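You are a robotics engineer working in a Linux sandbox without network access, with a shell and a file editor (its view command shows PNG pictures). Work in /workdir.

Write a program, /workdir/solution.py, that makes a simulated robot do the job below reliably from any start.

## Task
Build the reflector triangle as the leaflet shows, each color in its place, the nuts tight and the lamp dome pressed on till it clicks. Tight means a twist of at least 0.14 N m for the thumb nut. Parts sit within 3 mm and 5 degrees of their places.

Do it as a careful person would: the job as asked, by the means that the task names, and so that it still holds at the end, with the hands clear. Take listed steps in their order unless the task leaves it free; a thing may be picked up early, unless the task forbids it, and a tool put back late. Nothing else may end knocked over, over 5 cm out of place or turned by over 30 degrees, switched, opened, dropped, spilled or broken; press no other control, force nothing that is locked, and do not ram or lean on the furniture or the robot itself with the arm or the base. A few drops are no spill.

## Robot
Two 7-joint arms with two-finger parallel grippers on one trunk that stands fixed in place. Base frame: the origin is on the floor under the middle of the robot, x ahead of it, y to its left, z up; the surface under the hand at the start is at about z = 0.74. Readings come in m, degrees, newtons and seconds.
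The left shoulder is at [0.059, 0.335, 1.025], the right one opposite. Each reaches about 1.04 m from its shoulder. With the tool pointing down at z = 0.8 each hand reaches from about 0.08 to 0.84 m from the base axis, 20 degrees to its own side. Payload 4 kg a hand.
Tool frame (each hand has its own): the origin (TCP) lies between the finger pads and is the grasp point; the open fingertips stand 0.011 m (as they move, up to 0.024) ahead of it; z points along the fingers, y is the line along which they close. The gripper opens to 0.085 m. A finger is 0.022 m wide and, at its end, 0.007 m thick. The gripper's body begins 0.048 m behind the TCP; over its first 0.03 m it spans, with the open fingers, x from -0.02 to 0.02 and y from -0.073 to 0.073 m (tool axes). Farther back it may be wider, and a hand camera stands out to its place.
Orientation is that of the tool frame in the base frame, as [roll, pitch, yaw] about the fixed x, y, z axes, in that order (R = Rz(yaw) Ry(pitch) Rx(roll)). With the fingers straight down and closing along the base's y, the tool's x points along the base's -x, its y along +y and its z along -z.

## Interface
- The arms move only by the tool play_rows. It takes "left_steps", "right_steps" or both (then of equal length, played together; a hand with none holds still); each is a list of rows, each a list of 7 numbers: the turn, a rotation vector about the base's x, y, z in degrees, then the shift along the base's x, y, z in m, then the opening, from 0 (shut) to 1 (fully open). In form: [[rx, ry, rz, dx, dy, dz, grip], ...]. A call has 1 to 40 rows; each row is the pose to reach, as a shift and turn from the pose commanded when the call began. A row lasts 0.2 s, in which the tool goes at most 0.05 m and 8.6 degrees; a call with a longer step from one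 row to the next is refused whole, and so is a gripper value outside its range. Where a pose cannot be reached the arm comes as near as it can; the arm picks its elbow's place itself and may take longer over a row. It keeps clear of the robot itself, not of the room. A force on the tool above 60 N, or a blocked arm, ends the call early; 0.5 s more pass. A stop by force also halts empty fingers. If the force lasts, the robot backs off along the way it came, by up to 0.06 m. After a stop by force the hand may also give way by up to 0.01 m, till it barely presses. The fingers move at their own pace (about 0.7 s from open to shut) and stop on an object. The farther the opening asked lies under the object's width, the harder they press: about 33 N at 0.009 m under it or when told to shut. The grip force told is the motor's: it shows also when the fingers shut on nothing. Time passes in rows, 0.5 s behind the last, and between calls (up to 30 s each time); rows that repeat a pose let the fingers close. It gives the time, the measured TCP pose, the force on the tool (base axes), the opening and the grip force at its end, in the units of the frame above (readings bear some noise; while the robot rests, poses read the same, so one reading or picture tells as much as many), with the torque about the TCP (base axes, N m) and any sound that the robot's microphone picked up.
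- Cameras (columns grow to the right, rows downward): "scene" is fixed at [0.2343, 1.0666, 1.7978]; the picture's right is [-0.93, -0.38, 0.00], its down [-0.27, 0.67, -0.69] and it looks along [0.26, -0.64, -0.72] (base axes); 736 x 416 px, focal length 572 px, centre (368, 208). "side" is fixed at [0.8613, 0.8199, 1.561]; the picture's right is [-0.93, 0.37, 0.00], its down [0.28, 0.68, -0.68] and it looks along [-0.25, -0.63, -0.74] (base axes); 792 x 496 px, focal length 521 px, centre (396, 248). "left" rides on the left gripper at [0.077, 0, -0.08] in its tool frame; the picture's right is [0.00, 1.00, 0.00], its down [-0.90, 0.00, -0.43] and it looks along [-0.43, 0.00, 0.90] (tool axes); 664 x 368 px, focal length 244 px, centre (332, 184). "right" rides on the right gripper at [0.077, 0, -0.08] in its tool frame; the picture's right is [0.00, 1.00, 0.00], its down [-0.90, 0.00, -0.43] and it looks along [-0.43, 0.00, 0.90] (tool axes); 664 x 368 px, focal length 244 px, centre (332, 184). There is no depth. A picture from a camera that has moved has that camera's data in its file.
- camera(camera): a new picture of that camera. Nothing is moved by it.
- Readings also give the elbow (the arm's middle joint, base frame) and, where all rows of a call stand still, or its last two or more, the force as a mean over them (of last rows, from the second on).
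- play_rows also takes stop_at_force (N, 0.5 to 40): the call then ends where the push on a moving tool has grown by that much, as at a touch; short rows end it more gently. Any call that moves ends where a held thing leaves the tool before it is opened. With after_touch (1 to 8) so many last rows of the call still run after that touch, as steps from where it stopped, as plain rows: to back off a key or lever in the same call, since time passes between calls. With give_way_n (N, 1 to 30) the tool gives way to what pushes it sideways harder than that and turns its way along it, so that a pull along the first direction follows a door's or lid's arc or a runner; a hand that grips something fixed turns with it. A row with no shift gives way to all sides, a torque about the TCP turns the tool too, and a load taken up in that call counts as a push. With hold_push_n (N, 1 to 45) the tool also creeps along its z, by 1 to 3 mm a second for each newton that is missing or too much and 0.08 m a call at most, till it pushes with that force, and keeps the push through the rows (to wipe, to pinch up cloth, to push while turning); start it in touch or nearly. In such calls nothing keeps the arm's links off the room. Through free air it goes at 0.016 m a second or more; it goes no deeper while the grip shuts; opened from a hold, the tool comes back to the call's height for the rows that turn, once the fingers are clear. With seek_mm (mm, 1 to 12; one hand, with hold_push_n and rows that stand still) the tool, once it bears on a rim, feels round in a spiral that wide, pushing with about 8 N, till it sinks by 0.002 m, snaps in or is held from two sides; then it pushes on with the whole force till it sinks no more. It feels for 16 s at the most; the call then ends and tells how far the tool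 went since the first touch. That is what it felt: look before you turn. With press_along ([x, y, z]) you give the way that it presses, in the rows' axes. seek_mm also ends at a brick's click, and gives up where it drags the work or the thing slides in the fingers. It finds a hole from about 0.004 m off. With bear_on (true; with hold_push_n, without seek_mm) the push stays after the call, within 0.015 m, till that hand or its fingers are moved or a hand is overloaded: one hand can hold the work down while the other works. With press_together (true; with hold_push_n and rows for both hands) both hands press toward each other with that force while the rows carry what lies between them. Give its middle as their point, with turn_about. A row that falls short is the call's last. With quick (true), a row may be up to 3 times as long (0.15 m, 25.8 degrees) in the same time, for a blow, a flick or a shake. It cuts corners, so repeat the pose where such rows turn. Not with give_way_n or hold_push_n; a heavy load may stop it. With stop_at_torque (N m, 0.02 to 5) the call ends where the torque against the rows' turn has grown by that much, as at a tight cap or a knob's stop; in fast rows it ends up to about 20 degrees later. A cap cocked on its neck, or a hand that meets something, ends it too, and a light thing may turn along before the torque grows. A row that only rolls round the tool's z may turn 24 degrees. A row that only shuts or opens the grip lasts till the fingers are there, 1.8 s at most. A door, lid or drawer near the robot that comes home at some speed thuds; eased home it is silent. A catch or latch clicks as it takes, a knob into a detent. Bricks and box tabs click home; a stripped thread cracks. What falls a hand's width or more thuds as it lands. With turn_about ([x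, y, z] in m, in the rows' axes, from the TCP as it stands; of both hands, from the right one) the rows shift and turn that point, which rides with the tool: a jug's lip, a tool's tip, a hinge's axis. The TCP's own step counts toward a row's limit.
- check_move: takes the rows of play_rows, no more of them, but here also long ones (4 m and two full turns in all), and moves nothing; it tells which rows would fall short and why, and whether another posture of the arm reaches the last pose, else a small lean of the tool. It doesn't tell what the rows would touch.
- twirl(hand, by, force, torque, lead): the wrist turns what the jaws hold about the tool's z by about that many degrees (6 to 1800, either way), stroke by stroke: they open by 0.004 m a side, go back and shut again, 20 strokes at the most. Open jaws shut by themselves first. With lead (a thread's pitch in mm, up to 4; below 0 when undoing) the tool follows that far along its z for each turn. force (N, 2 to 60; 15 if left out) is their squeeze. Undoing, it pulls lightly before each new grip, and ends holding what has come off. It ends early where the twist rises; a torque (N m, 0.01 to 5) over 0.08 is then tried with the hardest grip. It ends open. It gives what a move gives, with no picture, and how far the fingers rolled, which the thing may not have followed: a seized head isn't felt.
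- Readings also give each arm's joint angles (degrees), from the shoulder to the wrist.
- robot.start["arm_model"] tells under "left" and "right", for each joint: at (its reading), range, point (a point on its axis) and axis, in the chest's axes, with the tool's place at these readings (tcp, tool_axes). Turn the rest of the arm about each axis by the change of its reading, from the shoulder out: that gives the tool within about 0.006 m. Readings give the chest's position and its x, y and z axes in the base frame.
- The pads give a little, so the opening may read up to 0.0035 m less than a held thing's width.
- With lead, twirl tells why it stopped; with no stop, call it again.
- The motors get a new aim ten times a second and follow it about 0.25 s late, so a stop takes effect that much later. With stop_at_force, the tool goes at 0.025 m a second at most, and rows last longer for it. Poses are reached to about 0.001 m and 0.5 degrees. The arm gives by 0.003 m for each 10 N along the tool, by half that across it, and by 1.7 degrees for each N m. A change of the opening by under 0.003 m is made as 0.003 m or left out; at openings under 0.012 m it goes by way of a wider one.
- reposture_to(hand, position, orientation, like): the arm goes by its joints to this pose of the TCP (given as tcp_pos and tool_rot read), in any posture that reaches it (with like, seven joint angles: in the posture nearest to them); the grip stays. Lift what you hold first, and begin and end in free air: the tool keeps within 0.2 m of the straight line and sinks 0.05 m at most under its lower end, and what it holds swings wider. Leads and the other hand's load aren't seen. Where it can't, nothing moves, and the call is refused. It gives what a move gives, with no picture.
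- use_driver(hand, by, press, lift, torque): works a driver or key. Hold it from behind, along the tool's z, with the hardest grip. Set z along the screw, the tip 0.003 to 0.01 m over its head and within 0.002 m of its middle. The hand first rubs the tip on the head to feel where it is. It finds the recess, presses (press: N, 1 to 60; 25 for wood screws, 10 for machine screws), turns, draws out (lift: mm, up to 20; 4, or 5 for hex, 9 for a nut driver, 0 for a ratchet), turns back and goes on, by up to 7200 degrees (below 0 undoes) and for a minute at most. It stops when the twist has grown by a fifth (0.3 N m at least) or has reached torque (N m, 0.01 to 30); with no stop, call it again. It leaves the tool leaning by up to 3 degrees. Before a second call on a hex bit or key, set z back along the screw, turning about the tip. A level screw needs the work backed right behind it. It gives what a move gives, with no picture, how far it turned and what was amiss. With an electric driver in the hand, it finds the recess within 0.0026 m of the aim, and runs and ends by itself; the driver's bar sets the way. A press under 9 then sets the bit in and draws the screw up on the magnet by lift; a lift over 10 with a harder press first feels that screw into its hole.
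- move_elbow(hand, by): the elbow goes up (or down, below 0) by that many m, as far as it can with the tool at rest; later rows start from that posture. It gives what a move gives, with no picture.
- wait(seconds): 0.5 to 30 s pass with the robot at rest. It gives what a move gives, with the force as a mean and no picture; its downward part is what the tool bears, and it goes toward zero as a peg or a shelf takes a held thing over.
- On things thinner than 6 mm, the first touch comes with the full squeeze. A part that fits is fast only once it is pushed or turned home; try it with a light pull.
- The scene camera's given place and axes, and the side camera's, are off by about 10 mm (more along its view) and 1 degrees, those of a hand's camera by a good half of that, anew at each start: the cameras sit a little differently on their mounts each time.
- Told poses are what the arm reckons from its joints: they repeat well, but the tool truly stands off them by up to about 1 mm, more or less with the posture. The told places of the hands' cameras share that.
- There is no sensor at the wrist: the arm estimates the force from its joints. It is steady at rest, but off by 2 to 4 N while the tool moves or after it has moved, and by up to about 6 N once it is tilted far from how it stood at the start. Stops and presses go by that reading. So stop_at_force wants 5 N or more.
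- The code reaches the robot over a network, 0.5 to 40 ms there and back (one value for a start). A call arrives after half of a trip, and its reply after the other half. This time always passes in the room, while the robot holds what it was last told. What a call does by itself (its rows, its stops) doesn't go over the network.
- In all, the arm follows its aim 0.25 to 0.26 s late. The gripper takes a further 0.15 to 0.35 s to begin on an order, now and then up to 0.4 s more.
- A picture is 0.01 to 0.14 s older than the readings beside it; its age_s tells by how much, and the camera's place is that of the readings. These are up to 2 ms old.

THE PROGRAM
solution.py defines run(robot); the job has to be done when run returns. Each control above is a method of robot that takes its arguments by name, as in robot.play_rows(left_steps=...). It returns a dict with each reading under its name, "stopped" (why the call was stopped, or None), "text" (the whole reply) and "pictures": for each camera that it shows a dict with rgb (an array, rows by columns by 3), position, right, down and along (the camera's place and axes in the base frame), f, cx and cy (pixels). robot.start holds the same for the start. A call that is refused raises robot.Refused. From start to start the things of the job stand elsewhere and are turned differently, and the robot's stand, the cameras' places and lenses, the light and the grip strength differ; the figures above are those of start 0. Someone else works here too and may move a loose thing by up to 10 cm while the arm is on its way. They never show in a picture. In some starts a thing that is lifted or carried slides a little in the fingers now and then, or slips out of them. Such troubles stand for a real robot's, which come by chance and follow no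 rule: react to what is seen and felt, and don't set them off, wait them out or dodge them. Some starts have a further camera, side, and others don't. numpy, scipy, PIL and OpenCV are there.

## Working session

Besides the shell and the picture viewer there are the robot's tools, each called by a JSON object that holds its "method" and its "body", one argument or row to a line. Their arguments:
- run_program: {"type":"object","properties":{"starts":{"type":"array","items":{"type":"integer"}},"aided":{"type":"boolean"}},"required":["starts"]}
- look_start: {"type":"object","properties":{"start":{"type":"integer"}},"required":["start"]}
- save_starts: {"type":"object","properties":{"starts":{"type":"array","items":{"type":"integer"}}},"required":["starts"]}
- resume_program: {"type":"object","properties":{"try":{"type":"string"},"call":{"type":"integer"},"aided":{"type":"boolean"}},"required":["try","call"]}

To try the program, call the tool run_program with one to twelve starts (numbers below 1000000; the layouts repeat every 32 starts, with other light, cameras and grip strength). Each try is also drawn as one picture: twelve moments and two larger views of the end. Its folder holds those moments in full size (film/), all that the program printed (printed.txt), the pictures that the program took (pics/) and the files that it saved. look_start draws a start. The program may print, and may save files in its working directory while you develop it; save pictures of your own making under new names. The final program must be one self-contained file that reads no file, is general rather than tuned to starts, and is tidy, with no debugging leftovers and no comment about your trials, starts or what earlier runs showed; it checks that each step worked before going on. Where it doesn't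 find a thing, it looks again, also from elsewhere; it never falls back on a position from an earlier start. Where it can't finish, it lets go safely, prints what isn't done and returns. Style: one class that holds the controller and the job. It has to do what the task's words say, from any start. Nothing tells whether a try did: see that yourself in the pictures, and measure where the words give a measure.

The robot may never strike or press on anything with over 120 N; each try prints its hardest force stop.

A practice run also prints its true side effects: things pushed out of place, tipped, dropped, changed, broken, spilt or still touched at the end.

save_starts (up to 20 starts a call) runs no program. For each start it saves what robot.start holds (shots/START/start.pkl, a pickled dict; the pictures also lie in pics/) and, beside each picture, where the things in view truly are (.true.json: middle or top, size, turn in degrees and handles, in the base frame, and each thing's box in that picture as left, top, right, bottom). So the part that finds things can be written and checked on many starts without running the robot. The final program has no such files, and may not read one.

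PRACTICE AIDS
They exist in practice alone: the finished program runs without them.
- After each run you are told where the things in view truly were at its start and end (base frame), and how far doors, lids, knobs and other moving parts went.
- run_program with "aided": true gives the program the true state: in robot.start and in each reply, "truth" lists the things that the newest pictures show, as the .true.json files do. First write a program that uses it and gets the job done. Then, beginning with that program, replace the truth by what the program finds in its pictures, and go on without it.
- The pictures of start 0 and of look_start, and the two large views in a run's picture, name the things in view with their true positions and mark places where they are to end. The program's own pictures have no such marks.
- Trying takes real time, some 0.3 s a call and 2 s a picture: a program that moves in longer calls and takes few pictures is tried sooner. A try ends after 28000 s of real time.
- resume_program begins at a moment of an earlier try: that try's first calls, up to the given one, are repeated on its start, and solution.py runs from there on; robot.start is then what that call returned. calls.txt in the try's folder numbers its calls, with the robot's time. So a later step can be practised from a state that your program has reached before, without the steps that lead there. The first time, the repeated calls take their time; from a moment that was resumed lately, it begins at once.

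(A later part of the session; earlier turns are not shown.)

```bash
cd /workdir; d=$(ls -d runs/* | tail -1); echo $d; cat $d/log.txt | sed -E 's/, \[0.749, 0.7[0-9]*\]\)//' ; ls $d/pics | grep png | xargs
```

```text
runs/012_start0
run t 131.5 [0.6024, 0.1782, 0.7976] [179.8, -0.3, 140.1] F [-0.4, -1.6, -0.6] op 0.0276 0.1 q7 -119.3
[([0.656, 0.221, 0.764], 0, -90.0, ([0.603, 0.18, 0.775], 0, 38.0, [0.767, 0.783])] 81
run t 146.1 [0.603, 0.1785, 0.7974] [-179.9, -0.1, 139.8] F [-1.0, -1.8, -0.8] op 0.0284 0.0 q7 -118.8
[([0.656, 0.221, 0.764], 0, -90.0, ([0.603, 0.18, 0.774], 0, -26.0, [0.766, 0.782])] 163
run t 161.4 [0.6028, 0.1787, 0.7973] [180.0, -0.1, 140.1] F [-0.7, -0.1, -0.1] op 0.0284 0.1 q7 -119.0
[([0.656, 0.221, 0.764], 0, -90.0, ([0.603, 0.18, 0.773], 0, -88.0, [0.765, 0.781])] 252
run t 176.0 [0.6024, 0.1788, 0.7977] [-180.0, -0.1, 140.0] F [-0.1, -2.0, -0.7] op 0.0284 0.0 q7 -120.6
[([0.656, 0.222, 0.764], 0, -90.0, ([0.603, 0.18, 0.772], 0, -150.0, [0.764, 0.78])] 345
shut t 177.1 [0.6035, 0.1796, 0.7978] [179.9, -0.1, 139.9] F [0.9, 0.5, -0.5] op 0.0216 32.2 q7 -120.6
turn t 181.1 [0.6031, 0.1803, 0.7971] [-179.7, -0.2, -71.7] F [-1.8, 1.6, 2.2] op 0.0216 33.0 q7 24.2
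[([0.656, 0.222, 0.764], 0, -90.0, ([0.603, 0.18, 0.771], 0, -1.0, [0.763, 0.779])] 382
shut t 186.5 [0.6036, 0.1798, 0.7977] [179.9, -0.1, 140.1] F [1.1, 0.5, -0.8] op 0.0216 32.9 q7 -121.7
turn t 188.6 [0.6034, 0.1797, 0.7976] [179.9, -0.2, 103.7] F [0.5, -1.0, 0.0] op 0.0216 32.5 q7 -89.6 stopped in row 7 (left hand): the torque grew by the amount asked
[([0.656, 0.222, 0.764], 0, -90.0, ([0.603, 0.18, 0.771], 0, -37.0, [0.763, 0.779])] 424
[0.13, -0.12, 0.03]  t 189.3 [0.6034, 0.1797, 0.7976] [179.9, -0.2, 100.9] F [0.6, -0.3, -0.1] op 0.0216 33.1 q7 -87.1
[([0.656, 0.222, 0.764], 0, -90.0, ([0.603, 0.18, 0.771], 0, -40.0, [0.763, 0.779])] 429
[0.32, -0.29, -0.13]  t 190.1 [0.6034, 0.1797, 0.7976] [179.9, -0.2, 97.6] F [0.3, -2.1, 0.0] op 0.0216 33.0 q7 -84.3
[([0.656, 0.222, 0.764], 0, -90.0, ([0.603, 0.18, 0.771], 0, -43.0, [0.763, 0.779])] 433
[0.31, -0.24, 0.05]  t 190.8 [0.6034, 0.1797, 0.7976] [179.9, -0.3, 94.6] F [0.9, -1.3, 0.4] op 0.0216 33.2 q7 -81.7
[([0.656, 0.222, 0.764], 0, -90.0, ([0.603, 0.18, 0.771], 0, -46.0, [0.763, 0.779])] 438
[0.17, -0.27, 0.06]  t 191.5 [0.6034, 0.1797, 0.7976] [179.9, -0.3, 91.5] F [0.3, -1.2, 0.8] op 0.0216 33.0 q7 -79.0
[([0.656, 0.222, 0.764], 0, -90.0, ([0.603, 0.18, 0.771], 0, -49.0, [0.763, 0.779])] 443
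[0.06, -0.26, 0.17]  t 192.2 [0.6033, 0.1797, 0.7976] [179.9, -0.3, 88.7] F [0.0, -1.0, -0.3] op 0.0216 32.8 q7 -76.6
[([0.656, 0.222, 0.764], 0, -90.0, ([0.603, 0.18, 0.771], 0, -52.0, [0.763, 0.779])] 447
[0.07, -0.31, 0.08]  t 192.9 [0.6033, 0.1797, 0.7975] [179.9, -0.3, 85.6] F [-0.5, -1.6, 0.7] op 0.0216 32.9 q7 -73.9
[([0.656, 0.222, 0.764], 0, -90.0, ([0.603, 0.18, 0.771], 0, -55.0, [0.763, 0.779])] 451
[0.04, 0.02, -0.14]  t 193.6 [0.6033, 0.1797, 0.7975] [179.9, -0.3, 82.6] F [1.2, -0.3, -0.3] op 0.0216 33.2 q7 -71.4
[([0.656, 0.222, 0.764], 0, -90.0, ([0.603, 0.18, 0.771], 0, -58.0, [0.763, 0.779])] 455
[-0.02, -0.04, -0.08]  t 194.3 [0.6033, 0.1797, 0.7975] [179.9, -0.3, 79.7] F [0.8, 0.1, 0.4] op 0.0216 33.2 q7 -68.9
[([0.656, 0.222, 0.764], 0, -90.0, ([0.603, 0.18, 0.771], 0, -61.0, [0.763, 0.779])] 460
[0.2, -0.26, -0.06]  t 195.0 [0.6032, 0.1797, 0.7975] [179.9, -0.3, 71.6] F [0.4, -1.4, -0.4] op 0.0216 33.1 q7 -62.0
[([0.656, 0.222, 0.764], 0, -90.0, ([0.603, 0.18, 0.771], 0, -69.0, [0.763, 0.779])] 465
[0.36, -0.05, 0.09]  t 195.7 [0.6032, 0.1797, 0.7975] [179.9, -0.4, 63.6] F [1.2, -1.5, -0.2] op 0.0216 32.9 q7 -55.1
[([0.656, 0.222, 0.764], 0, -90.0, ([0.603, 0.18, 0.771], 0, -77.0, [0.763, 0.779])] 469
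[0.2, -0.29, 0.11]  t 196.5 [0.6031, 0.1798, 0.7975] [179.9, -0.4, 55.5] F [1.1, -1.1, 0.2] op 0.0216 32.6 q7 -48.3
[([0.656, 0.222, 0.764], 0, -90.0, ([0.603, 0.18, 0.771], 0, -85.0, [0.763, 0.779])] 474
[0.05, -0.46, 0.07]  t 197.2 [0.6031, 0.1798, 0.7974] [179.9, -0.5, 47.5] F [-0.5, -0.3, 0.5] op 0.0216 32.9 q7 -41.5
[([0.656, 0.222, 0.764], 0, -90.0, ([0.603, 0.18, 0.771], 0, -93.0, [0.763, 0.779])] 479
[0.15, -0.19, 0.07]  t 197.9 [0.6031, 0.1797, 0.7973] [179.9, -0.5, 39.8] F [0.2, -0.4, 0.0] op 0.0216 33.1 q7 -34.4
[([0.656, 0.222, 0.764], 0, -90.0, ([0.603, 0.18, 0.771], 0, -101.0, [0.763, 0.779])] 484
[0.19, -0.52, 0.08]  t 198.7 [0.6032, 0.1799, 0.7973] [179.9, -0.2, 31.5] F [-1.0, -1.9, -0.4] op 0.0216 31.8 q7 -27.3
[([0.656, 0.222, 0.764], 0, -90.0, ([0.603, 0.18, 0.771], 0, -109.0, [0.763, 0.779])] 490
[([0.656, 0.222, 0.764], 0, -90.0] 510
[0.6267 0.2223 0.    ]
grip t 215.0 [0.7602, 0.096, 0.7773] [-179.8, 9.9, -179.9] F [-0.5, 0.7, 1.0] op 0.0488 32.9 q7 152.1
down t 222.6 [0.6242, 0.2226, 0.8047] [-179.8, 9.9, 180.0] F [0.2, -1.4, 1.1] op 0.0488 32.2 q7 151.2 stopped in row 6 (left hand): touch
down t 225.4 [0.6203, 0.2227, 0.8047] [-179.7, 10.2, -179.9] F [0.4, -0.9, 0.7] op 0.0488 32.4 q7 150.7 stopped in row 4 (left hand): touch
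down t 228.5 [0.6213, 0.2223, 0.8047] [179.9, 9.9, 180.0] F [-1.4, -1.3, -0.3] op 0.0488 32.7 q7 150.6 stopped in row 5 (left hand): touch
down t 231.5 [0.623, 0.2223, 0.8047] [-179.9, 10.0, 180.0] F [-0.1, -0.9, 0.6] op 0.0488 33.0 q7 150.6 stopped in row 5 (left hand): touch
down t 234.4 [0.6224, 0.2223, 0.8044] [-179.9, 10.0, 180.0] F [-0.1, -0.7, 0.9] op 0.0488 32.8 q7 150.5 stopped in row 5 (left hand): touch
press t 235.3 [0.6226, 0.2222, 0.8044] [-179.8, 10.0, 180.0] F [-1.3, -0.4, 4.2] op 0.0488 32.9 q7 150.6
press t 236.2 [0.6227, 0.2222, 0.8043] [-179.7, 10.0, 180.0] F [-2.5, -0.4, 7.5] op 0.0488 33.1 q7 150.6
press t 237.2 [0.6232, 0.2222, 0.8034] [-179.7, 10.2, 180.0] F [-1.4, -0.2, 7.9] op 0.0488 32.8 q7 150.5
press t 238.1 [0.6234, 0.2222, 0.8024] [-179.6, 10.3, -179.9] F [-1.8, -1.2, 8.7] op 0.0488 33.2 q7 150.5
press t 239.0 [0.6243, 0.2221, 0.801] [-179.6, 10.5, -179.9] F [-1.1, -0.5, 10.2] op 0.0488 32.2 q7 150.3
press t 239.9 [0.6242, 0.222, 0.801] [-179.6, 10.5, -179.9] F [-2.7, -0.2, 13.0] op 0.0488 33.0 q7 150.2
press t 240.8 [0.6243, 0.222, 0.801] [-179.6, 10.6, -179.9] F [-3.9, -0.1, 16.1] op 0.0488 32.4 q7 150.2
press t 241.7 [0.6243, 0.222, 0.8009] [-179.6, 10.7, -179.9] F [-5.2, 0.5, 19.4] op 0.0488 33.1 q7 150.1
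press t 242.6 [0.6243, 0.2219, 0.8009] [-179.6, 10.8, -179.9] F [-6.3, 0.5, 22.6] op 0.0488 32.8 q7 150.0
press t 243.5 [0.6244, 0.2219, 0.8009] [-179.6, 10.9, -179.9] F [-8.0, 1.0, 25.7] op 0.0488 32.6 q7 149.9
[([0.657, 0.221, 0.764], 0, -90.0] 642
136_left.png 144_left.png 151_left.png 155_left.png 159_left.png 164_left.png 168_left.png 179_left.png 183_left.png
```

```bash
cd /workdir; ls; ls runs; cat tools/base.py; cat tools/vis.py; cat tools/geo.py
```

```text
pics
runs
shots
solution.py
start0
tmp
tools
003_start0
004_start0
005_start0
006_start0
007_start0
007_start3
007_start6
008_start0
008_start3
009_start0
010_start0
011_start0
012_start0
import numpy as np, cv2, pickle, json
from scipy.spatial.transform import Rotation as Rot
DOWN=np.diag([-1.,1,-1])
def Rz(d): return Rot.from_euler('z',d,degrees=True).as_matrix()
def Ry(d): return Rot.from_euler('y',d,degrees=True).as_matrix()
def Rx(d): return Rot.from_euler('x',d,degrees=True).as_matrix()
def T(yaw,lean=0): return Rz(yaw)@Ry(-lean)@DOWN
CAM=np.array([0.077,0,-0.08])
class B:
    def __init__(s,robot):
        s.r=robot; s.last=robot.start; s.g={}
        if 'clock' not in s.last: s.last=robot.wait(seconds=0.5)
        for h in('left','right'):
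            s.g[h]=min(1,s.last[h+'_opening']/0.085) if s.last[h+'_grip_force']<5 else 0
    def pose(s,h):
        return np.array(s.last[h+'_tcp_pos']),Rot.from_euler('xyz',s.last[h+'_tool_rot'],degrees=True).as_matrix()
    def move(s,h,p=None,R=None,g=None,d=None,step=0.04,deg=8,hold=0,**k):
        p0,R0=s.pose(h)
        p=p0 if p is None else np.array(p,float); R=R0 if R is None else R
        if d is not None: p=p+d
        if g is not None: s.g[h]=g
        rv=Rot.from_matrix(R@R0.T).as_rotvec(degrees=True); d=p-p0
        n=max(1,int(np.ceil(max(np.linalg.norm(d)/step,np.linalg.norm(rv)/deg))))
        rows=[[*map(float,rv*i/n),*map(float,d*i/n),float(s.g[h])] for i in range(1,n+1)]
        rows+=[rows[-1]]*hold
        s.last=s.r.play_rows(**{h+'_steps':rows},**k)
        return s.last
    def say(s,h,tag=''):
        l=s.last
        print(tag,'t',l['clock'],l[h+'_tcp_pos'],l[h+'_tool_rot'],'F',l[h+'_ft_force'],'op',l[h+'_opening'],l[h+'_grip_force'],'q7',l[h+'_joint angles'][6],
          *[x.split('; the commanded')[0].replace('the force on the tool changed by as much as was asked','touch') for x in l['text'].split('\n') if not x.startswith(('left_','right_','chest','clock','left joints','right joints'))])
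    def pic(s,h):
        return s.r.camera(camera=h)
import json,numpy as np,cv2
from scipy.spatial.transform import Rotation as Rot
from scipy.optimize import least_squares
from scipy import ndimage as ndi
class V:
    def __init__(s,f):
        c=json.load(open(f+'.json')); s.img=cv2.imread(f+'.png')[...,::-1].astype(np.float32)
        R=np.array([c['right'],c['down'],c['along']]).T; s.R0=Rot.from_matrix(R).as_matrix(); s.p0=np.array(c['position']); s.f0=c['f']; s.c0=np.array([c['cx'],c['cy']])
        s.cal(np.zeros(8))
    def cal(s,x):
        s.R=s.R0@Rot.from_rotvec(x[:3]).as_matrix(); s.p=s.p0+s.R0@x[3:6]; s.f=s.f0*(1+x[6]); s.k=x[7]; s.c=s.c0-0.5+(x[8:10]*100 if len(x)>8 else 0); return s
    def proj(s,P):
        d=(np.asarray(P)-s.p)@s.R; u=d[...,:2]/d[...,2:]
        return s.c+s.f*u*(1+s.k*(u**2).sum(-1,keepdims=True))
    def ray(s,uv):
        u0=(np.asarray(uv,float)-s.c)/s.f;u=u0
        for i in range(8): u=u0/(1+s.k*(u**2).sum(-1,keepdims=True))
        return np.concatenate([u,np.ones_like(u[...,:1])],-1)@s.R.T
    def onz(s,uv,z):
        d=s.ray(uv); return s.p+d*(z-s.p[2])/d[...,2:]
    def samp(s,uv,img=None):
        uv=uv.astype(np.float32); return cv2.remap(s.img if img is None else img,uv[...,0],uv[...,1],cv2.INTER_CUBIC)
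    def plane(s,o,ex,ey,w,h,res):
        X,Y=np.meshgrid(np.arange(-w/2,w/2,res),np.arange(-h/2,h/2,res))
        return s.samp(s.proj(np.array(o)+X[...,None]*np.array(ex)+Y[...,None]*np.array(ey)))
def edges(v,P,Tn,L,w):
    uv=v.proj(P); t=v.proj(P+Tn*1e-4)-uv; t/=np.linalg.norm(t,axis=1)[:,None]; n=np.stack([-t[:,1],t[:,0]],1)
    o=np.arange(-L-1,L+1.01,0.25)
    pr=v.samp(uv[:,None]+o[None,:,None]*n[:,None])@np.array(w,np.float32)
    g=ndi.gaussian_filter1d(pr,2,axis=1,order=1)*4
    i=g[:,4:-4].argmax(1)+4; r=np.arange(len(i)); a,b,c=g[r,i-1],g[r,i],g[r,i+1]
    d=o[i]+0.25*np.clip(0.5*(a-c)/(a-2*b+c-1e-9),-1,1)
    ok=(b>6)&(uv[:,0]>5)&(uv[:,0]<658)&(uv[:,1]>5)&(uv[:,1]<360)&((uv[:,1]<222)|(abs(uv[:,0]-332)<72))
    return uv+n*d[:,None],n,ok
import json,numpy as np
def cam(f):
    c=json.load(open(f)); return {k:np.array(v) for k,v in c.items()}
def ray(c,u,v):
    d=c['along']+c['right']*(u-c['cx'])/c['f']+c['down']*(v-c['cy'])/c['f']; return d/np.linalg.norm(d)
def tri(*obs):
    A=np.zeros((3,3));b=np.zeros(3)
    for c,u,v in obs:
        d=ray(c,u,v);M=np.eye(3)-np.outer(d,d);A+=M;b+=M@c['position']
    return np.linalg.solve(A,b)
def onz(c,u,v,z):
    d=ray(c,u,v);return c['position']+d*(z-c['position'][2])/d[2]
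def proj(c,P):
    d=np.asarray(P)-c['position'];w=d@c['along']
    return np.stack([c['cx']+c['f']*(d@c['right'])/w,c['cy']+c['f']*(d@c['down'])/w],-1)
```

```bash
cd /workdir; cat solution.py; ls runs/012_start0 runs/012_start0/pics | head -80; cat tools/mont.py; cat tmp/cal1.py
```

```text
import numpy as np, cv2, pickle, json
from scipy.spatial.transform import Rotation as Rot
DOWN=np.diag([-1.,1,-1])
def Rz(d): return Rot.from_euler('z',d,degrees=True).as_matrix()
def Ry(d): return Rot.from_euler('y',d,degrees=True).as_matrix()
def Rx(d): return Rot.from_euler('x',d,degrees=True).as_matrix()
def T(yaw,lean=0): return Rz(yaw)@Ry(-lean)@DOWN
CAM=np.array([0.077,0,-0.08])
class B:
    def __init__(s,robot):
        s.r=robot; s.last=robot.start; s.g={}
        if 'clock' not in s.last: s.last=robot.wait(seconds=0.5)
        for h in('left','right'):
            s.g[h]=min(1,s.last[h+'_opening']/0.085) if s.last[h+'_grip_force']<5 else 0
    def pose(s,h):
        return np.array(s.last[h+'_tcp_pos']),Rot.from_euler('xyz',s.last[h+'_tool_rot'],degrees=True).as_matrix()
    def move(s,h,p=None,R=None,g=None,d=None,step=0.04,deg=8,hold=0,**k):
        p0,R0=s.pose(h)
        p=p0 if p is None else np.array(p,float); R=R0 if R is None else R
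        if d is not None: p=p+d
        if g is not None: s.g[h]=g
        rv=Rot.from_matrix(R@R0.T).as_rotvec(degrees=True); d=p-p0
        n=max(1,int(np.ceil(max(np.linalg.norm(d)/step,np.linalg.norm(rv)/deg))))
        rows=[[*map(float,rv*i/n),*map(float,d*i/n),float(s.g[h])] for i in range(1,n+1)]
        rows+=[rows[-1]]*hold
        s.last=s.r.play_rows(**{h+'_steps':rows},**k)
        return s.last
    def say(s,h,tag=''):
        l=s.last
        print(tag,'t',l['clock'],l[h+'_tcp_pos'],l[h+'_tool_rot'],'F',l[h+'_ft_force'],'op',l[h+'_opening'],l[h+'_grip_force'],'q7',l[h+'_joint angles'][6],
          *[x.split('; the commanded')[0].replace('the force on the tool changed by as much as was asked','touch') for x in l['text'].split('\n') if not x.startswith(('left_','right_','chest','clock','left joints','right joints'))])
    def pic(s,h):
        return s.r.camera(camera=h)
def run(robot):
    import sys,time
    sys.stdout=open('log.txt','w',buffering=1)
    b=B(robot);h='left';t0=time.time()
    def pick(p,z,R,w):
        q=np.array([*p,z])-R[:,2]*0.0228
        b.move(h,q+[0,0,0.05],R,g=(w+0.016)/0.085);b.move(h,q,R,step=0.01,hold=1)
        b.move(h,g=0);b.say(h,'grip');b.pic(h);b.move(h,d=[0,0,0.045],step=0.015)
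    def tr(*n): print([(t['centre'],t['tilt'],t['yaw'],t['foot_top_z']) for t in [[t for t in b.last['truth'] if t['name'].startswith(i)][0] for i in n]],round(time.time()-t0))
    def rel(w): b.move(h,g=(w+0.008)/0.085);b.move(h,d=[0,0,0.05],step=0.015);b.pic(h)
    o=0.028/0.085
    def play(rows,**k): b.last=robot.play_rows(left_steps=rows,**k)
    turn=[[0,0,-23.5*i,0,0,-0.001*23.5*i/360,0] for i in range(0,10)]
    back=[[0,0,-23.5*i,0,0,-0.001*23.5*i/360,o] for i in range(9,-1,-1)]
    for i in range(4):
        play((turn+back)*2);b.say(h,'run');tr('back','thumb')
    done=False
    for i in range(5):
        play([[0,0,0,0,0,0,0]]);b.say(h,'shut')
        play(turn[1:] if i<1 else [[0,0,-5.875*i,0,0,-0.001*5.875*i/360,0] for i in range(1,37)],stop_at_torque=0.15);b.say(h,'turn');tr('back','thumb')
        if b.last['stopped']: break
        play([[0,0,23.5*i,0,0,0.001*23.5*i/360,o] for i in range(0,10)])
    for i in range(14):
        play([[0,0,-3 if i<8 else -8,0,0,0,0]]);print(b.last['left_torque'],end=' ');b.say(h);tr('back','thumb')
        if 'crack' in b.last['text']: break
    rel(0.022)
    b.move('right',d=[0,0,0.05],step=0.02);b.move('right',[0.5,-0.2,0.9],T(-120,-30));tr('back')
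    t=b.last['truth'][0];a=np.radians(t['yaw']+90)
    C=np.array([t['centre'][0]-0.0004-0.0289*np.cos(a),t['centre'][1]+0.0003-0.0289*np.sin(a),0]);print(C)
    b.move(h,R=T(130))
    R=T(0,10)
    pick([0.764,0.0963],0.754,R,0.049)
    q=C+[0,0,0.786]-R[:,2]*0.0228
    b.move(h,q+[0,0,0.015],R)
    for dx in (0.001,-0.003,-0.002,0,-0.001):
        b.move(h,d=[0,0,q[2]-b.pose(h)[0][2]])
        b.move(h,q+[dx,0,0],R)
        b.move(h,q+[dx,0,-0.02],R,step=0.002,stop_at_force=6);b.say(h,'down');b.pic(h)
    for i in range(10):
        b.move(h,d=[0,0,-0.002],step=0.002);b.say(h,'press')
        if 'click' in b.last['text']:break
    b.pic(h)
    rel(0.049);tr('back')
runs/012_start0:
calls.txt
film
film.png
log.txt
pics
printed.txt
solution.py

runs/012_start0/pics:
136_left.json
136_left.png
144_left.json
144_left.png
151_left.json
151_left.png
155_left.json
155_left.png
159_left.json
159_left.png
164_left.json
164_left.png
168_left.json
168_left.png
179_left.json
179_left.png
183_left.json
183_left.png
import sys,cv2,numpy as np
out=sys.argv[1]; cols=int(sys.argv[2]); sc=float(sys.argv[3])
ims=[cv2.imread(f) for f in sys.argv[4:]]
h=max(i.shape[0] for i in ims); w=max(i.shape[1] for i in ims)
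rows=(len(ims)+cols-1)//cols
M=np.zeros((rows*h,cols*w,3),np.uint8)
for k,i in enumerate(ims):
    i=i.copy(); cv2.putText(i,sys.argv[4+k][-32:],(3,12),0,0.4,(0,255,0),1)
    M[k//cols*h:k//cols*h+i.shape[0],k%cols*w:k%cols*w+i.shape[1]]=i
cv2.imwrite(out,cv2.resize(M,None,fx=sc,fy=sc,interpolation=cv2.INTER_AREA if sc<1 else cv2.INTER_CUBIC))
import sys;sys.path.append('tools')
from vis import *
np.set_printoptions(precision=5,suppress=True,linewidth=150)
B=[V(f'runs/004_start0/pics/{n:03d}_left') for n in(3,6,8,11,13,16,18,21,23,25)]
F=[V(f'runs/004_start0/pics/{n:03d}_left') for n in(46,48,51,53)]
def u(a): a=np.radians(a);return np.stack([np.cos(a),np.sin(a),0*a],-1)
def outline():
    C=[];N=[]
    for k in range(3):
        a=120.*k
        for t in np.linspace(-60,60,20): C.append(u(np.array(a)));N.append(u(a+t))
        for t in np.linspace(0,1,50): C.append(u(np.array(a))*(1-t)+u(np.array(a+120))*t);N.append(u(np.array(a+60)))
    return np.array(C),np.array(N)
C,N=outline()
HC=np.repeat([u(np.array(120.*k))*(1-t)+u(np.array(120.*k+120))*t for k in range(3) for t in(0,.25,.5,.75)],24,0);HN=np.tile(u(np.arange(24)*15.),(12,1))
Z=np.array([0,0,1.])
def back(x,v):
    cx,cy,zt,yaw,Rc,r,th=x[10:17];R=Rot.from_rotvec([0,0,yaw]).as_matrix()
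    P=(C*Rc+N*r)@R.T+[cx,cy,zt];n=N@R.T
    P[:,2]-=th*(((v.p0-P)*n).sum(1)>0); return P,np.cross(Z,n)
def face(x,v):
    cx,cy,zt,yaw,Rc,r,th,rh=x[17:25];R=Rot.from_rotvec([0,0,yaw]).as_matrix()
    P=np.vstack([C*Rc+N*r,HC*Rc+HN*rh])@R.T+[cx,cy,zt];n=np.vstack([N,-HN])@R.T
    P[:,2]-=th*(((v.p0-P)*n).sum(1)>0); return P,np.cross(Z,n)
x=np.r_[np.zeros(10),0.627,0.22,0.754,0,0.1155,0.025,0.005, 0.627,0.49,0.761,0,0.1155,0.025,0.004,0.016,0,0]
for free,L in [(0,14),(0,6),(0,3),(0,2),(1,2),(1,2),(2,2),(2,2)]:
    obs=[]
    for vs,m,w,bi in((B,back,[.4,.5,.1],25),(F,face,[-1,.5,.5],26)):
        for v in vs:
            v.cal(x[:10]);obs.append((v,m,bi,*edges(v,*m(x,v),L,w)))
    idx=[i for i in range(len(x)) if i not in ([6,7,8,9,14,21],[6,7,8,9,14,21],[7,8,9,14,21])[free]]
    def res(y,split=False):
        xx=x.copy();xx[idx]=y
        r=[(((v.cal(xx[:10]).proj(m(xx,v)[0])-e)*n).sum(1)+xx[bi]*100)[ok] for v,m,bi,e,n,ok in obs]
        return r if split else np.concatenate(r)
    s=least_squares(res,x[idx],loss='cauchy',f_scale=L/4);x[idx]=s.x
    if L==2: print(free,x[:10],'\n',x[10:17],x[17:],'\n',np.array([np.median(abs(r)) for r in res(s.x,True)]).round(2))
    if free==1: np.save('tmp/cal0L.npy',x[:10])
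```

```bash
cd /workdir; P=runs/012_start0/pics; python3 tools/mont.py tmp/m.png 2 1.3 $P/144_left.png $P/151_left.png $P/168_left.png $P/179_left.png $P/183_left.png $P/136_left.png; tail -45 runs/012_start0/log.txt | cut -c1-260; cat runs/012_start0/calls.txt | tail -100 | cut -c1-100
```

```text
[0.32, -0.29, -0.13]  t 190.1 [0.6034, 0.1797, 0.7976] [179.9, -0.2, 97.6] F [0.3, -2.1, 0.0] op 0.0216 33.0 q7 -84.3
[([0.656, 0.222, 0.764], 0, -90.0, [0.749, 0.779]), ([0.603, 0.18, 0.771], 0, -43.0, [0.763, 0.779])] 433
[0.31, -0.24, 0.05]  t 190.8 [0.6034, 0.1797, 0.7976] [179.9, -0.3, 94.6] F [0.9, -1.3, 0.4] op 0.0216 33.2 q7 -81.7
[([0.656, 0.222, 0.764], 0, -90.0, [0.749, 0.779]), ([0.603, 0.18, 0.771], 0, -46.0, [0.763, 0.779])] 438
[0.17, -0.27, 0.06]  t 191.5 [0.6034, 0.1797, 0.7976] [179.9, -0.3, 91.5] F [0.3, -1.2, 0.8] op 0.0216 33.0 q7 -79.0
[([0.656, 0.222, 0.764], 0, -90.0, [0.749, 0.779]), ([0.603, 0.18, 0.771], 0, -49.0, [0.763, 0.779])] 443
[0.06, -0.26, 0.17]  t 192.2 [0.6033, 0.1797, 0.7976] [179.9, -0.3, 88.7] F [0.0, -1.0, -0.3] op 0.0216 32.8 q7 -76.6
[([0.656, 0.222, 0.764], 0, -90.0, [0.749, 0.779]), ([0.603, 0.18, 0.771], 0, -52.0, [0.763, 0.779])] 447
[0.07, -0.31, 0.08]  t 192.9 [0.6033, 0.1797, 0.7975] [179.9, -0.3, 85.6] F [-0.5, -1.6, 0.7] op 0.0216 32.9 q7 -73.9
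[([0.656, 0.222, 0.764], 0, -90.0, [0.749, 0.779]), ([0.603, 0.18, 0.771], 0, -55.0, [0.763, 0.779])] 451
[0.04, 0.02, -0.14]  t 193.6 [0.6033, 0.1797, 0.7975] [179.9, -0.3, 82.6] F [1.2, -0.3, -0.3] op 0.0216 33.2 q7 -71.4
[([0.656, 0.222, 0.764], 0, -90.0, [0.749, 0.779]), ([0.603, 0.18, 0.771], 0, -58.0, [0.763, 0.779])] 455
[-0.02, -0.04, -0.08]  t 194.3 [0.6033, 0.1797, 0.7975] [179.9, -0.3, 79.7] F [0.8, 0.1, 0.4] op 0.0216 33.2 q7 -68.9
[([0.656, 0.222, 0.764], 0, -90.0, [0.749, 0.779]), ([0.603, 0.18, 0.771], 0, -61.0, [0.763, 0.779])] 460
[0.2, -0.26, -0.06]  t 195.0 [0.6032, 0.1797, 0.7975] [179.9, -0.3, 71.6] F [0.4, -1.4, -0.4] op 0.0216 33.1 q7 -62.0
[([0.656, 0.222, 0.764], 0, -90.0, [0.749, 0.779]), ([0.603, 0.18, 0.771], 0, -69.0, [0.763, 0.779])] 465
[0.36, -0.05, 0.09]  t 195.7 [0.6032, 0.1797, 0.7975] [179.9, -0.4, 63.6] F [1.2, -1.5, -0.2] op 0.0216 32.9 q7 -55.1
[([0.656, 0.222, 0.764], 0, -90.0, [0.749, 0.779]), ([0.603, 0.18, 0.771], 0, -77.0, [0.763, 0.779])] 469
[0.2, -0.29, 0.11]  t 196.5 [0.6031, 0.1798, 0.7975] [179.9, -0.4, 55.5] F [1.1, -1.1, 0.2] op 0.0216 32.6 q7 -48.3
[([0.656, 0.222, 0.764], 0, -90.0, [0.749, 0.779]), ([0.603, 0.18, 0.771], 0, -85.0, [0.763, 0.779])] 474
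[0.05, -0.46, 0.07]  t 197.2 [0.6031, 0.1798, 0.7974] [179.9, -0.5, 47.5] F [-0.5, -0.3, 0.5] op 0.0216 32.9 q7 -41.5
[([0.656, 0.222, 0.764], 0, -90.0, [0.749, 0.779]), ([0.603, 0.18, 0.771], 0, -93.0, [0.763, 0.779])] 479
[0.15, -0.19, 0.07]  t 197.9 [0.6031, 0.1797, 0.7973] [179.9, -0.5, 39.8] F [0.2, -0.4, 0.0] op 0.0216 33.1 q7 -34.4
[([0.656, 0.222, 0.764], 0, -90.0, [0.749, 0.779]), ([0.603, 0.18, 0.771], 0, -101.0, [0.763, 0.779])] 484
[0.19, -0.52, 0.08]  t 198.7 [0.6032, 0.1799, 0.7973] [179.9, -0.2, 31.5] F [-1.0, -1.9, -0.4] op 0.0216 31.8 q7 -27.3
[([0.656, 0.222, 0.764], 0, -90.0, [0.749, 0.779]), ([0.603, 0.18, 0.771], 0, -109.0, [0.763, 0.779])] 490
[([0.656, 0.222, 0.764], 0, -90.0, [0.749, 0.78])] 510
[0.6267 0.2223 0.    ]
grip t 215.0 [0.7602, 0.096, 0.7773] [-179.8, 9.9, -179.9] F [-0.5, 0.7, 1.0] op 0.0488 32.9 q7 152.1
down t 222.6 [0.6242, 0.2226, 0.8047] [-179.8, 9.9, 180.0] F [0.2, -1.4, 1.1] op 0.0488 32.2 q7 151.2 stopped in row 6 (left hand): touch
down t 225.4 [0.6203, 0.2227, 0.8047] [-179.7, 10.2, -179.9] F [0.4, -0.9, 0.7] op 0.0488 32.4 q7 150.7 stopped in row 4 (left hand): touch
down t 228.5 [0.6213, 0.2223, 0.8047] [179.9, 9.9, 180.0] F [-1.4, -1.3, -0.3] op 0.0488 32.7 q7 150.6 stopped in row 5 (left hand): touch
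down t 231.5 [0.623, 0.2223, 0.8047] [-179.9, 10.0, 180.0] F [-0.1, -0.9, 0.6] op 0.0488 33.0 q7 150.6 stopped in row 5 (left hand): touch
down t 234.4 [0.6224, 0.2223, 0.8044] [-179.9, 10.0, 180.0] F [-0.1, -0.7, 0.9] op 0.0488 32.8 q7 150.5 stopped in row 5 (left hand): touch
press t 235.3 [0.6226, 0.2222, 0.8044] [-179.8, 10.0, 180.0] F [-1.3, -0.4, 4.2] op 0.0488 32.9 q7 150.6
press t 236.2 [0.6227, 0.2222, 0.8043] [-179.7, 10.0, 180.0] F [-2.5, -0.4, 7.5] op 0.0488 33.1 q7 150.6
press t 237.2 [0.6232, 0.2222, 0.8034] [-179.7, 10.2, 180.0] F [-1.4, -0.2, 7.9] op 0.0488 32.8 q7 150.5
press t 238.1 [0.6234, 0.2222, 0.8024] [-179.6, 10.3, -179.9] F [-1.8, -1.2, 8.7] op 0.0488 33.2 q7 150.5
press t 239.0 [0.6243, 0.2221, 0.801] [-179.6, 10.5, -179.9] F [-1.1, -0.5, 10.2] op 0.0488 32.2 q7 150.3
press t 239.9 [0.6242, 0.222, 0.801] [-179.6, 10.5, -179.9] F [-2.7, -0.2, 13.0] op 0.0488 33.0 q7 150.2
press t 240.8 [0.6243, 0.222, 0.801] [-179.6, 10.6, -179.9] F [-3.9, -0.1, 16.1] op 0.0488 32.4 q7 150.2
press t 241.7 [0.6243, 0.222, 0.8009] [-179.6, 10.7, -179.9] F [-5.2, 0.5, 19.4] op 0.0488 33.1 q7 150.1
press t 242.6 [0.6243, 0.2219, 0.8009] [-179.6, 10.8, -179.9] F [-6.3, 0.5, 22.6] op 0.0488 32.8 q7 150.0
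press t 243.5 [0.6244, 0.2219, 0.8009] [-179.6, 10.9, -179.9] F [-8.0, 1.0, 25.7] op 0.0488 32.6 q7 149.9
[([0.657, 0.221, 0.764], 0, -90.0, [0.749, 0.78])] 642
53 68.3 s camera
54 69.6 s play_rows
55 71.5 s play_rows
56 72.8 s play_rows
57 72.8 s camera
58 74.7 s play_rows
59 76.3 s play_rows
60 77.6 s play_rows
61 77.6 s camera
62 78.9 s play_rows
63 80.6 s play_rows
64 81.9 s play_rows
65 81.9 s camera
66 83.2 s play_rows
67 84.5 s play_rows
68 85.4 s play_rows
69 86.2 s play_rows
70 89.0 s play_rows
71 90.5 s play_rows
72 91.9 s play_rows
73 93.4 s play_rows
74 94.7 s play_rows
75 94.7 s camera
76 99.4 s play_rows
77 103.9 s play_rows
78 107.8 s play_rows
79 109.5 s play_rows
80 110.4 s play_rows
81 113.1 s play_rows
82 115.5 s play_rows
83 116.8 s play_rows
84 131.5 s play_rows
85 146.1 s play_rows
86 161.4 s play_rows
87 176.0 s play_rows
88 177.1 s play_rows
89 181.1 s play_rows
90 185.2 s play_rows
91 186.5 s play_rows
92 188.6 s play_rows
93 189.3 s play_rows
94 190.1 s play_rows
95 190.8 s play_rows
96 191.5 s play_rows
97 192.2 s play_rows
98 192.9 s play_rows
99 193.6 s play_rows
100 194.3 s play_rows
101 195.0 s play_rows
102 195.7 s play_rows
103 196.5 s play_rows
104 197.2 s play_rows
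105 197.9 s play_rows
106 198.7 s play_rows
107 199.8 s play_rows
108 201.3 s play_rows
109 201.3 s camera
110 202.4 s play_rows
111 204.9 s play_rows
112 207.6 s play_rows
113 211.5 s play_rows
114 213.2 s play_rows
115 215.0 s play_rows
116 215.0 s camera
117 216.3 s play_rows
118 218.6 s play_rows
119 220.1 s play_rows
120 220.8 s play_rows
121 222.6 s play_rows
122 222.6 s camera
123 223.3 s play_rows
124 224.0 s play_rows
125 225.4 s play_rows
126 225.4 s camera
127 226.2 s play_rows
128 226.9 s play_rows
129 228.5 s play_rows
130 228.5 s camera
131 229.2 s play_rows
132 229.9 s play_rows
133 231.5 s play_rows
134 231.5 s camera
135 232.2 s play_rows
136 232.9 s play_rows
137 234.4 s play_rows
138 234.4 s camera
139 235.3 s play_rows
140 236.2 s play_rows
141 237.2 s play_rows
142 238.1 s play_rows
143 239.0 s play_rows
144 239.9 s play_rows
145 240.8 s play_rows
146 241.7 s play_rows
147 242.6 s play_rows
148 243.5 s play_rows
149 243.6 s camera
150 245.2 s play_rows
151 246.5 s play_rows
152 246.5 s camera
```

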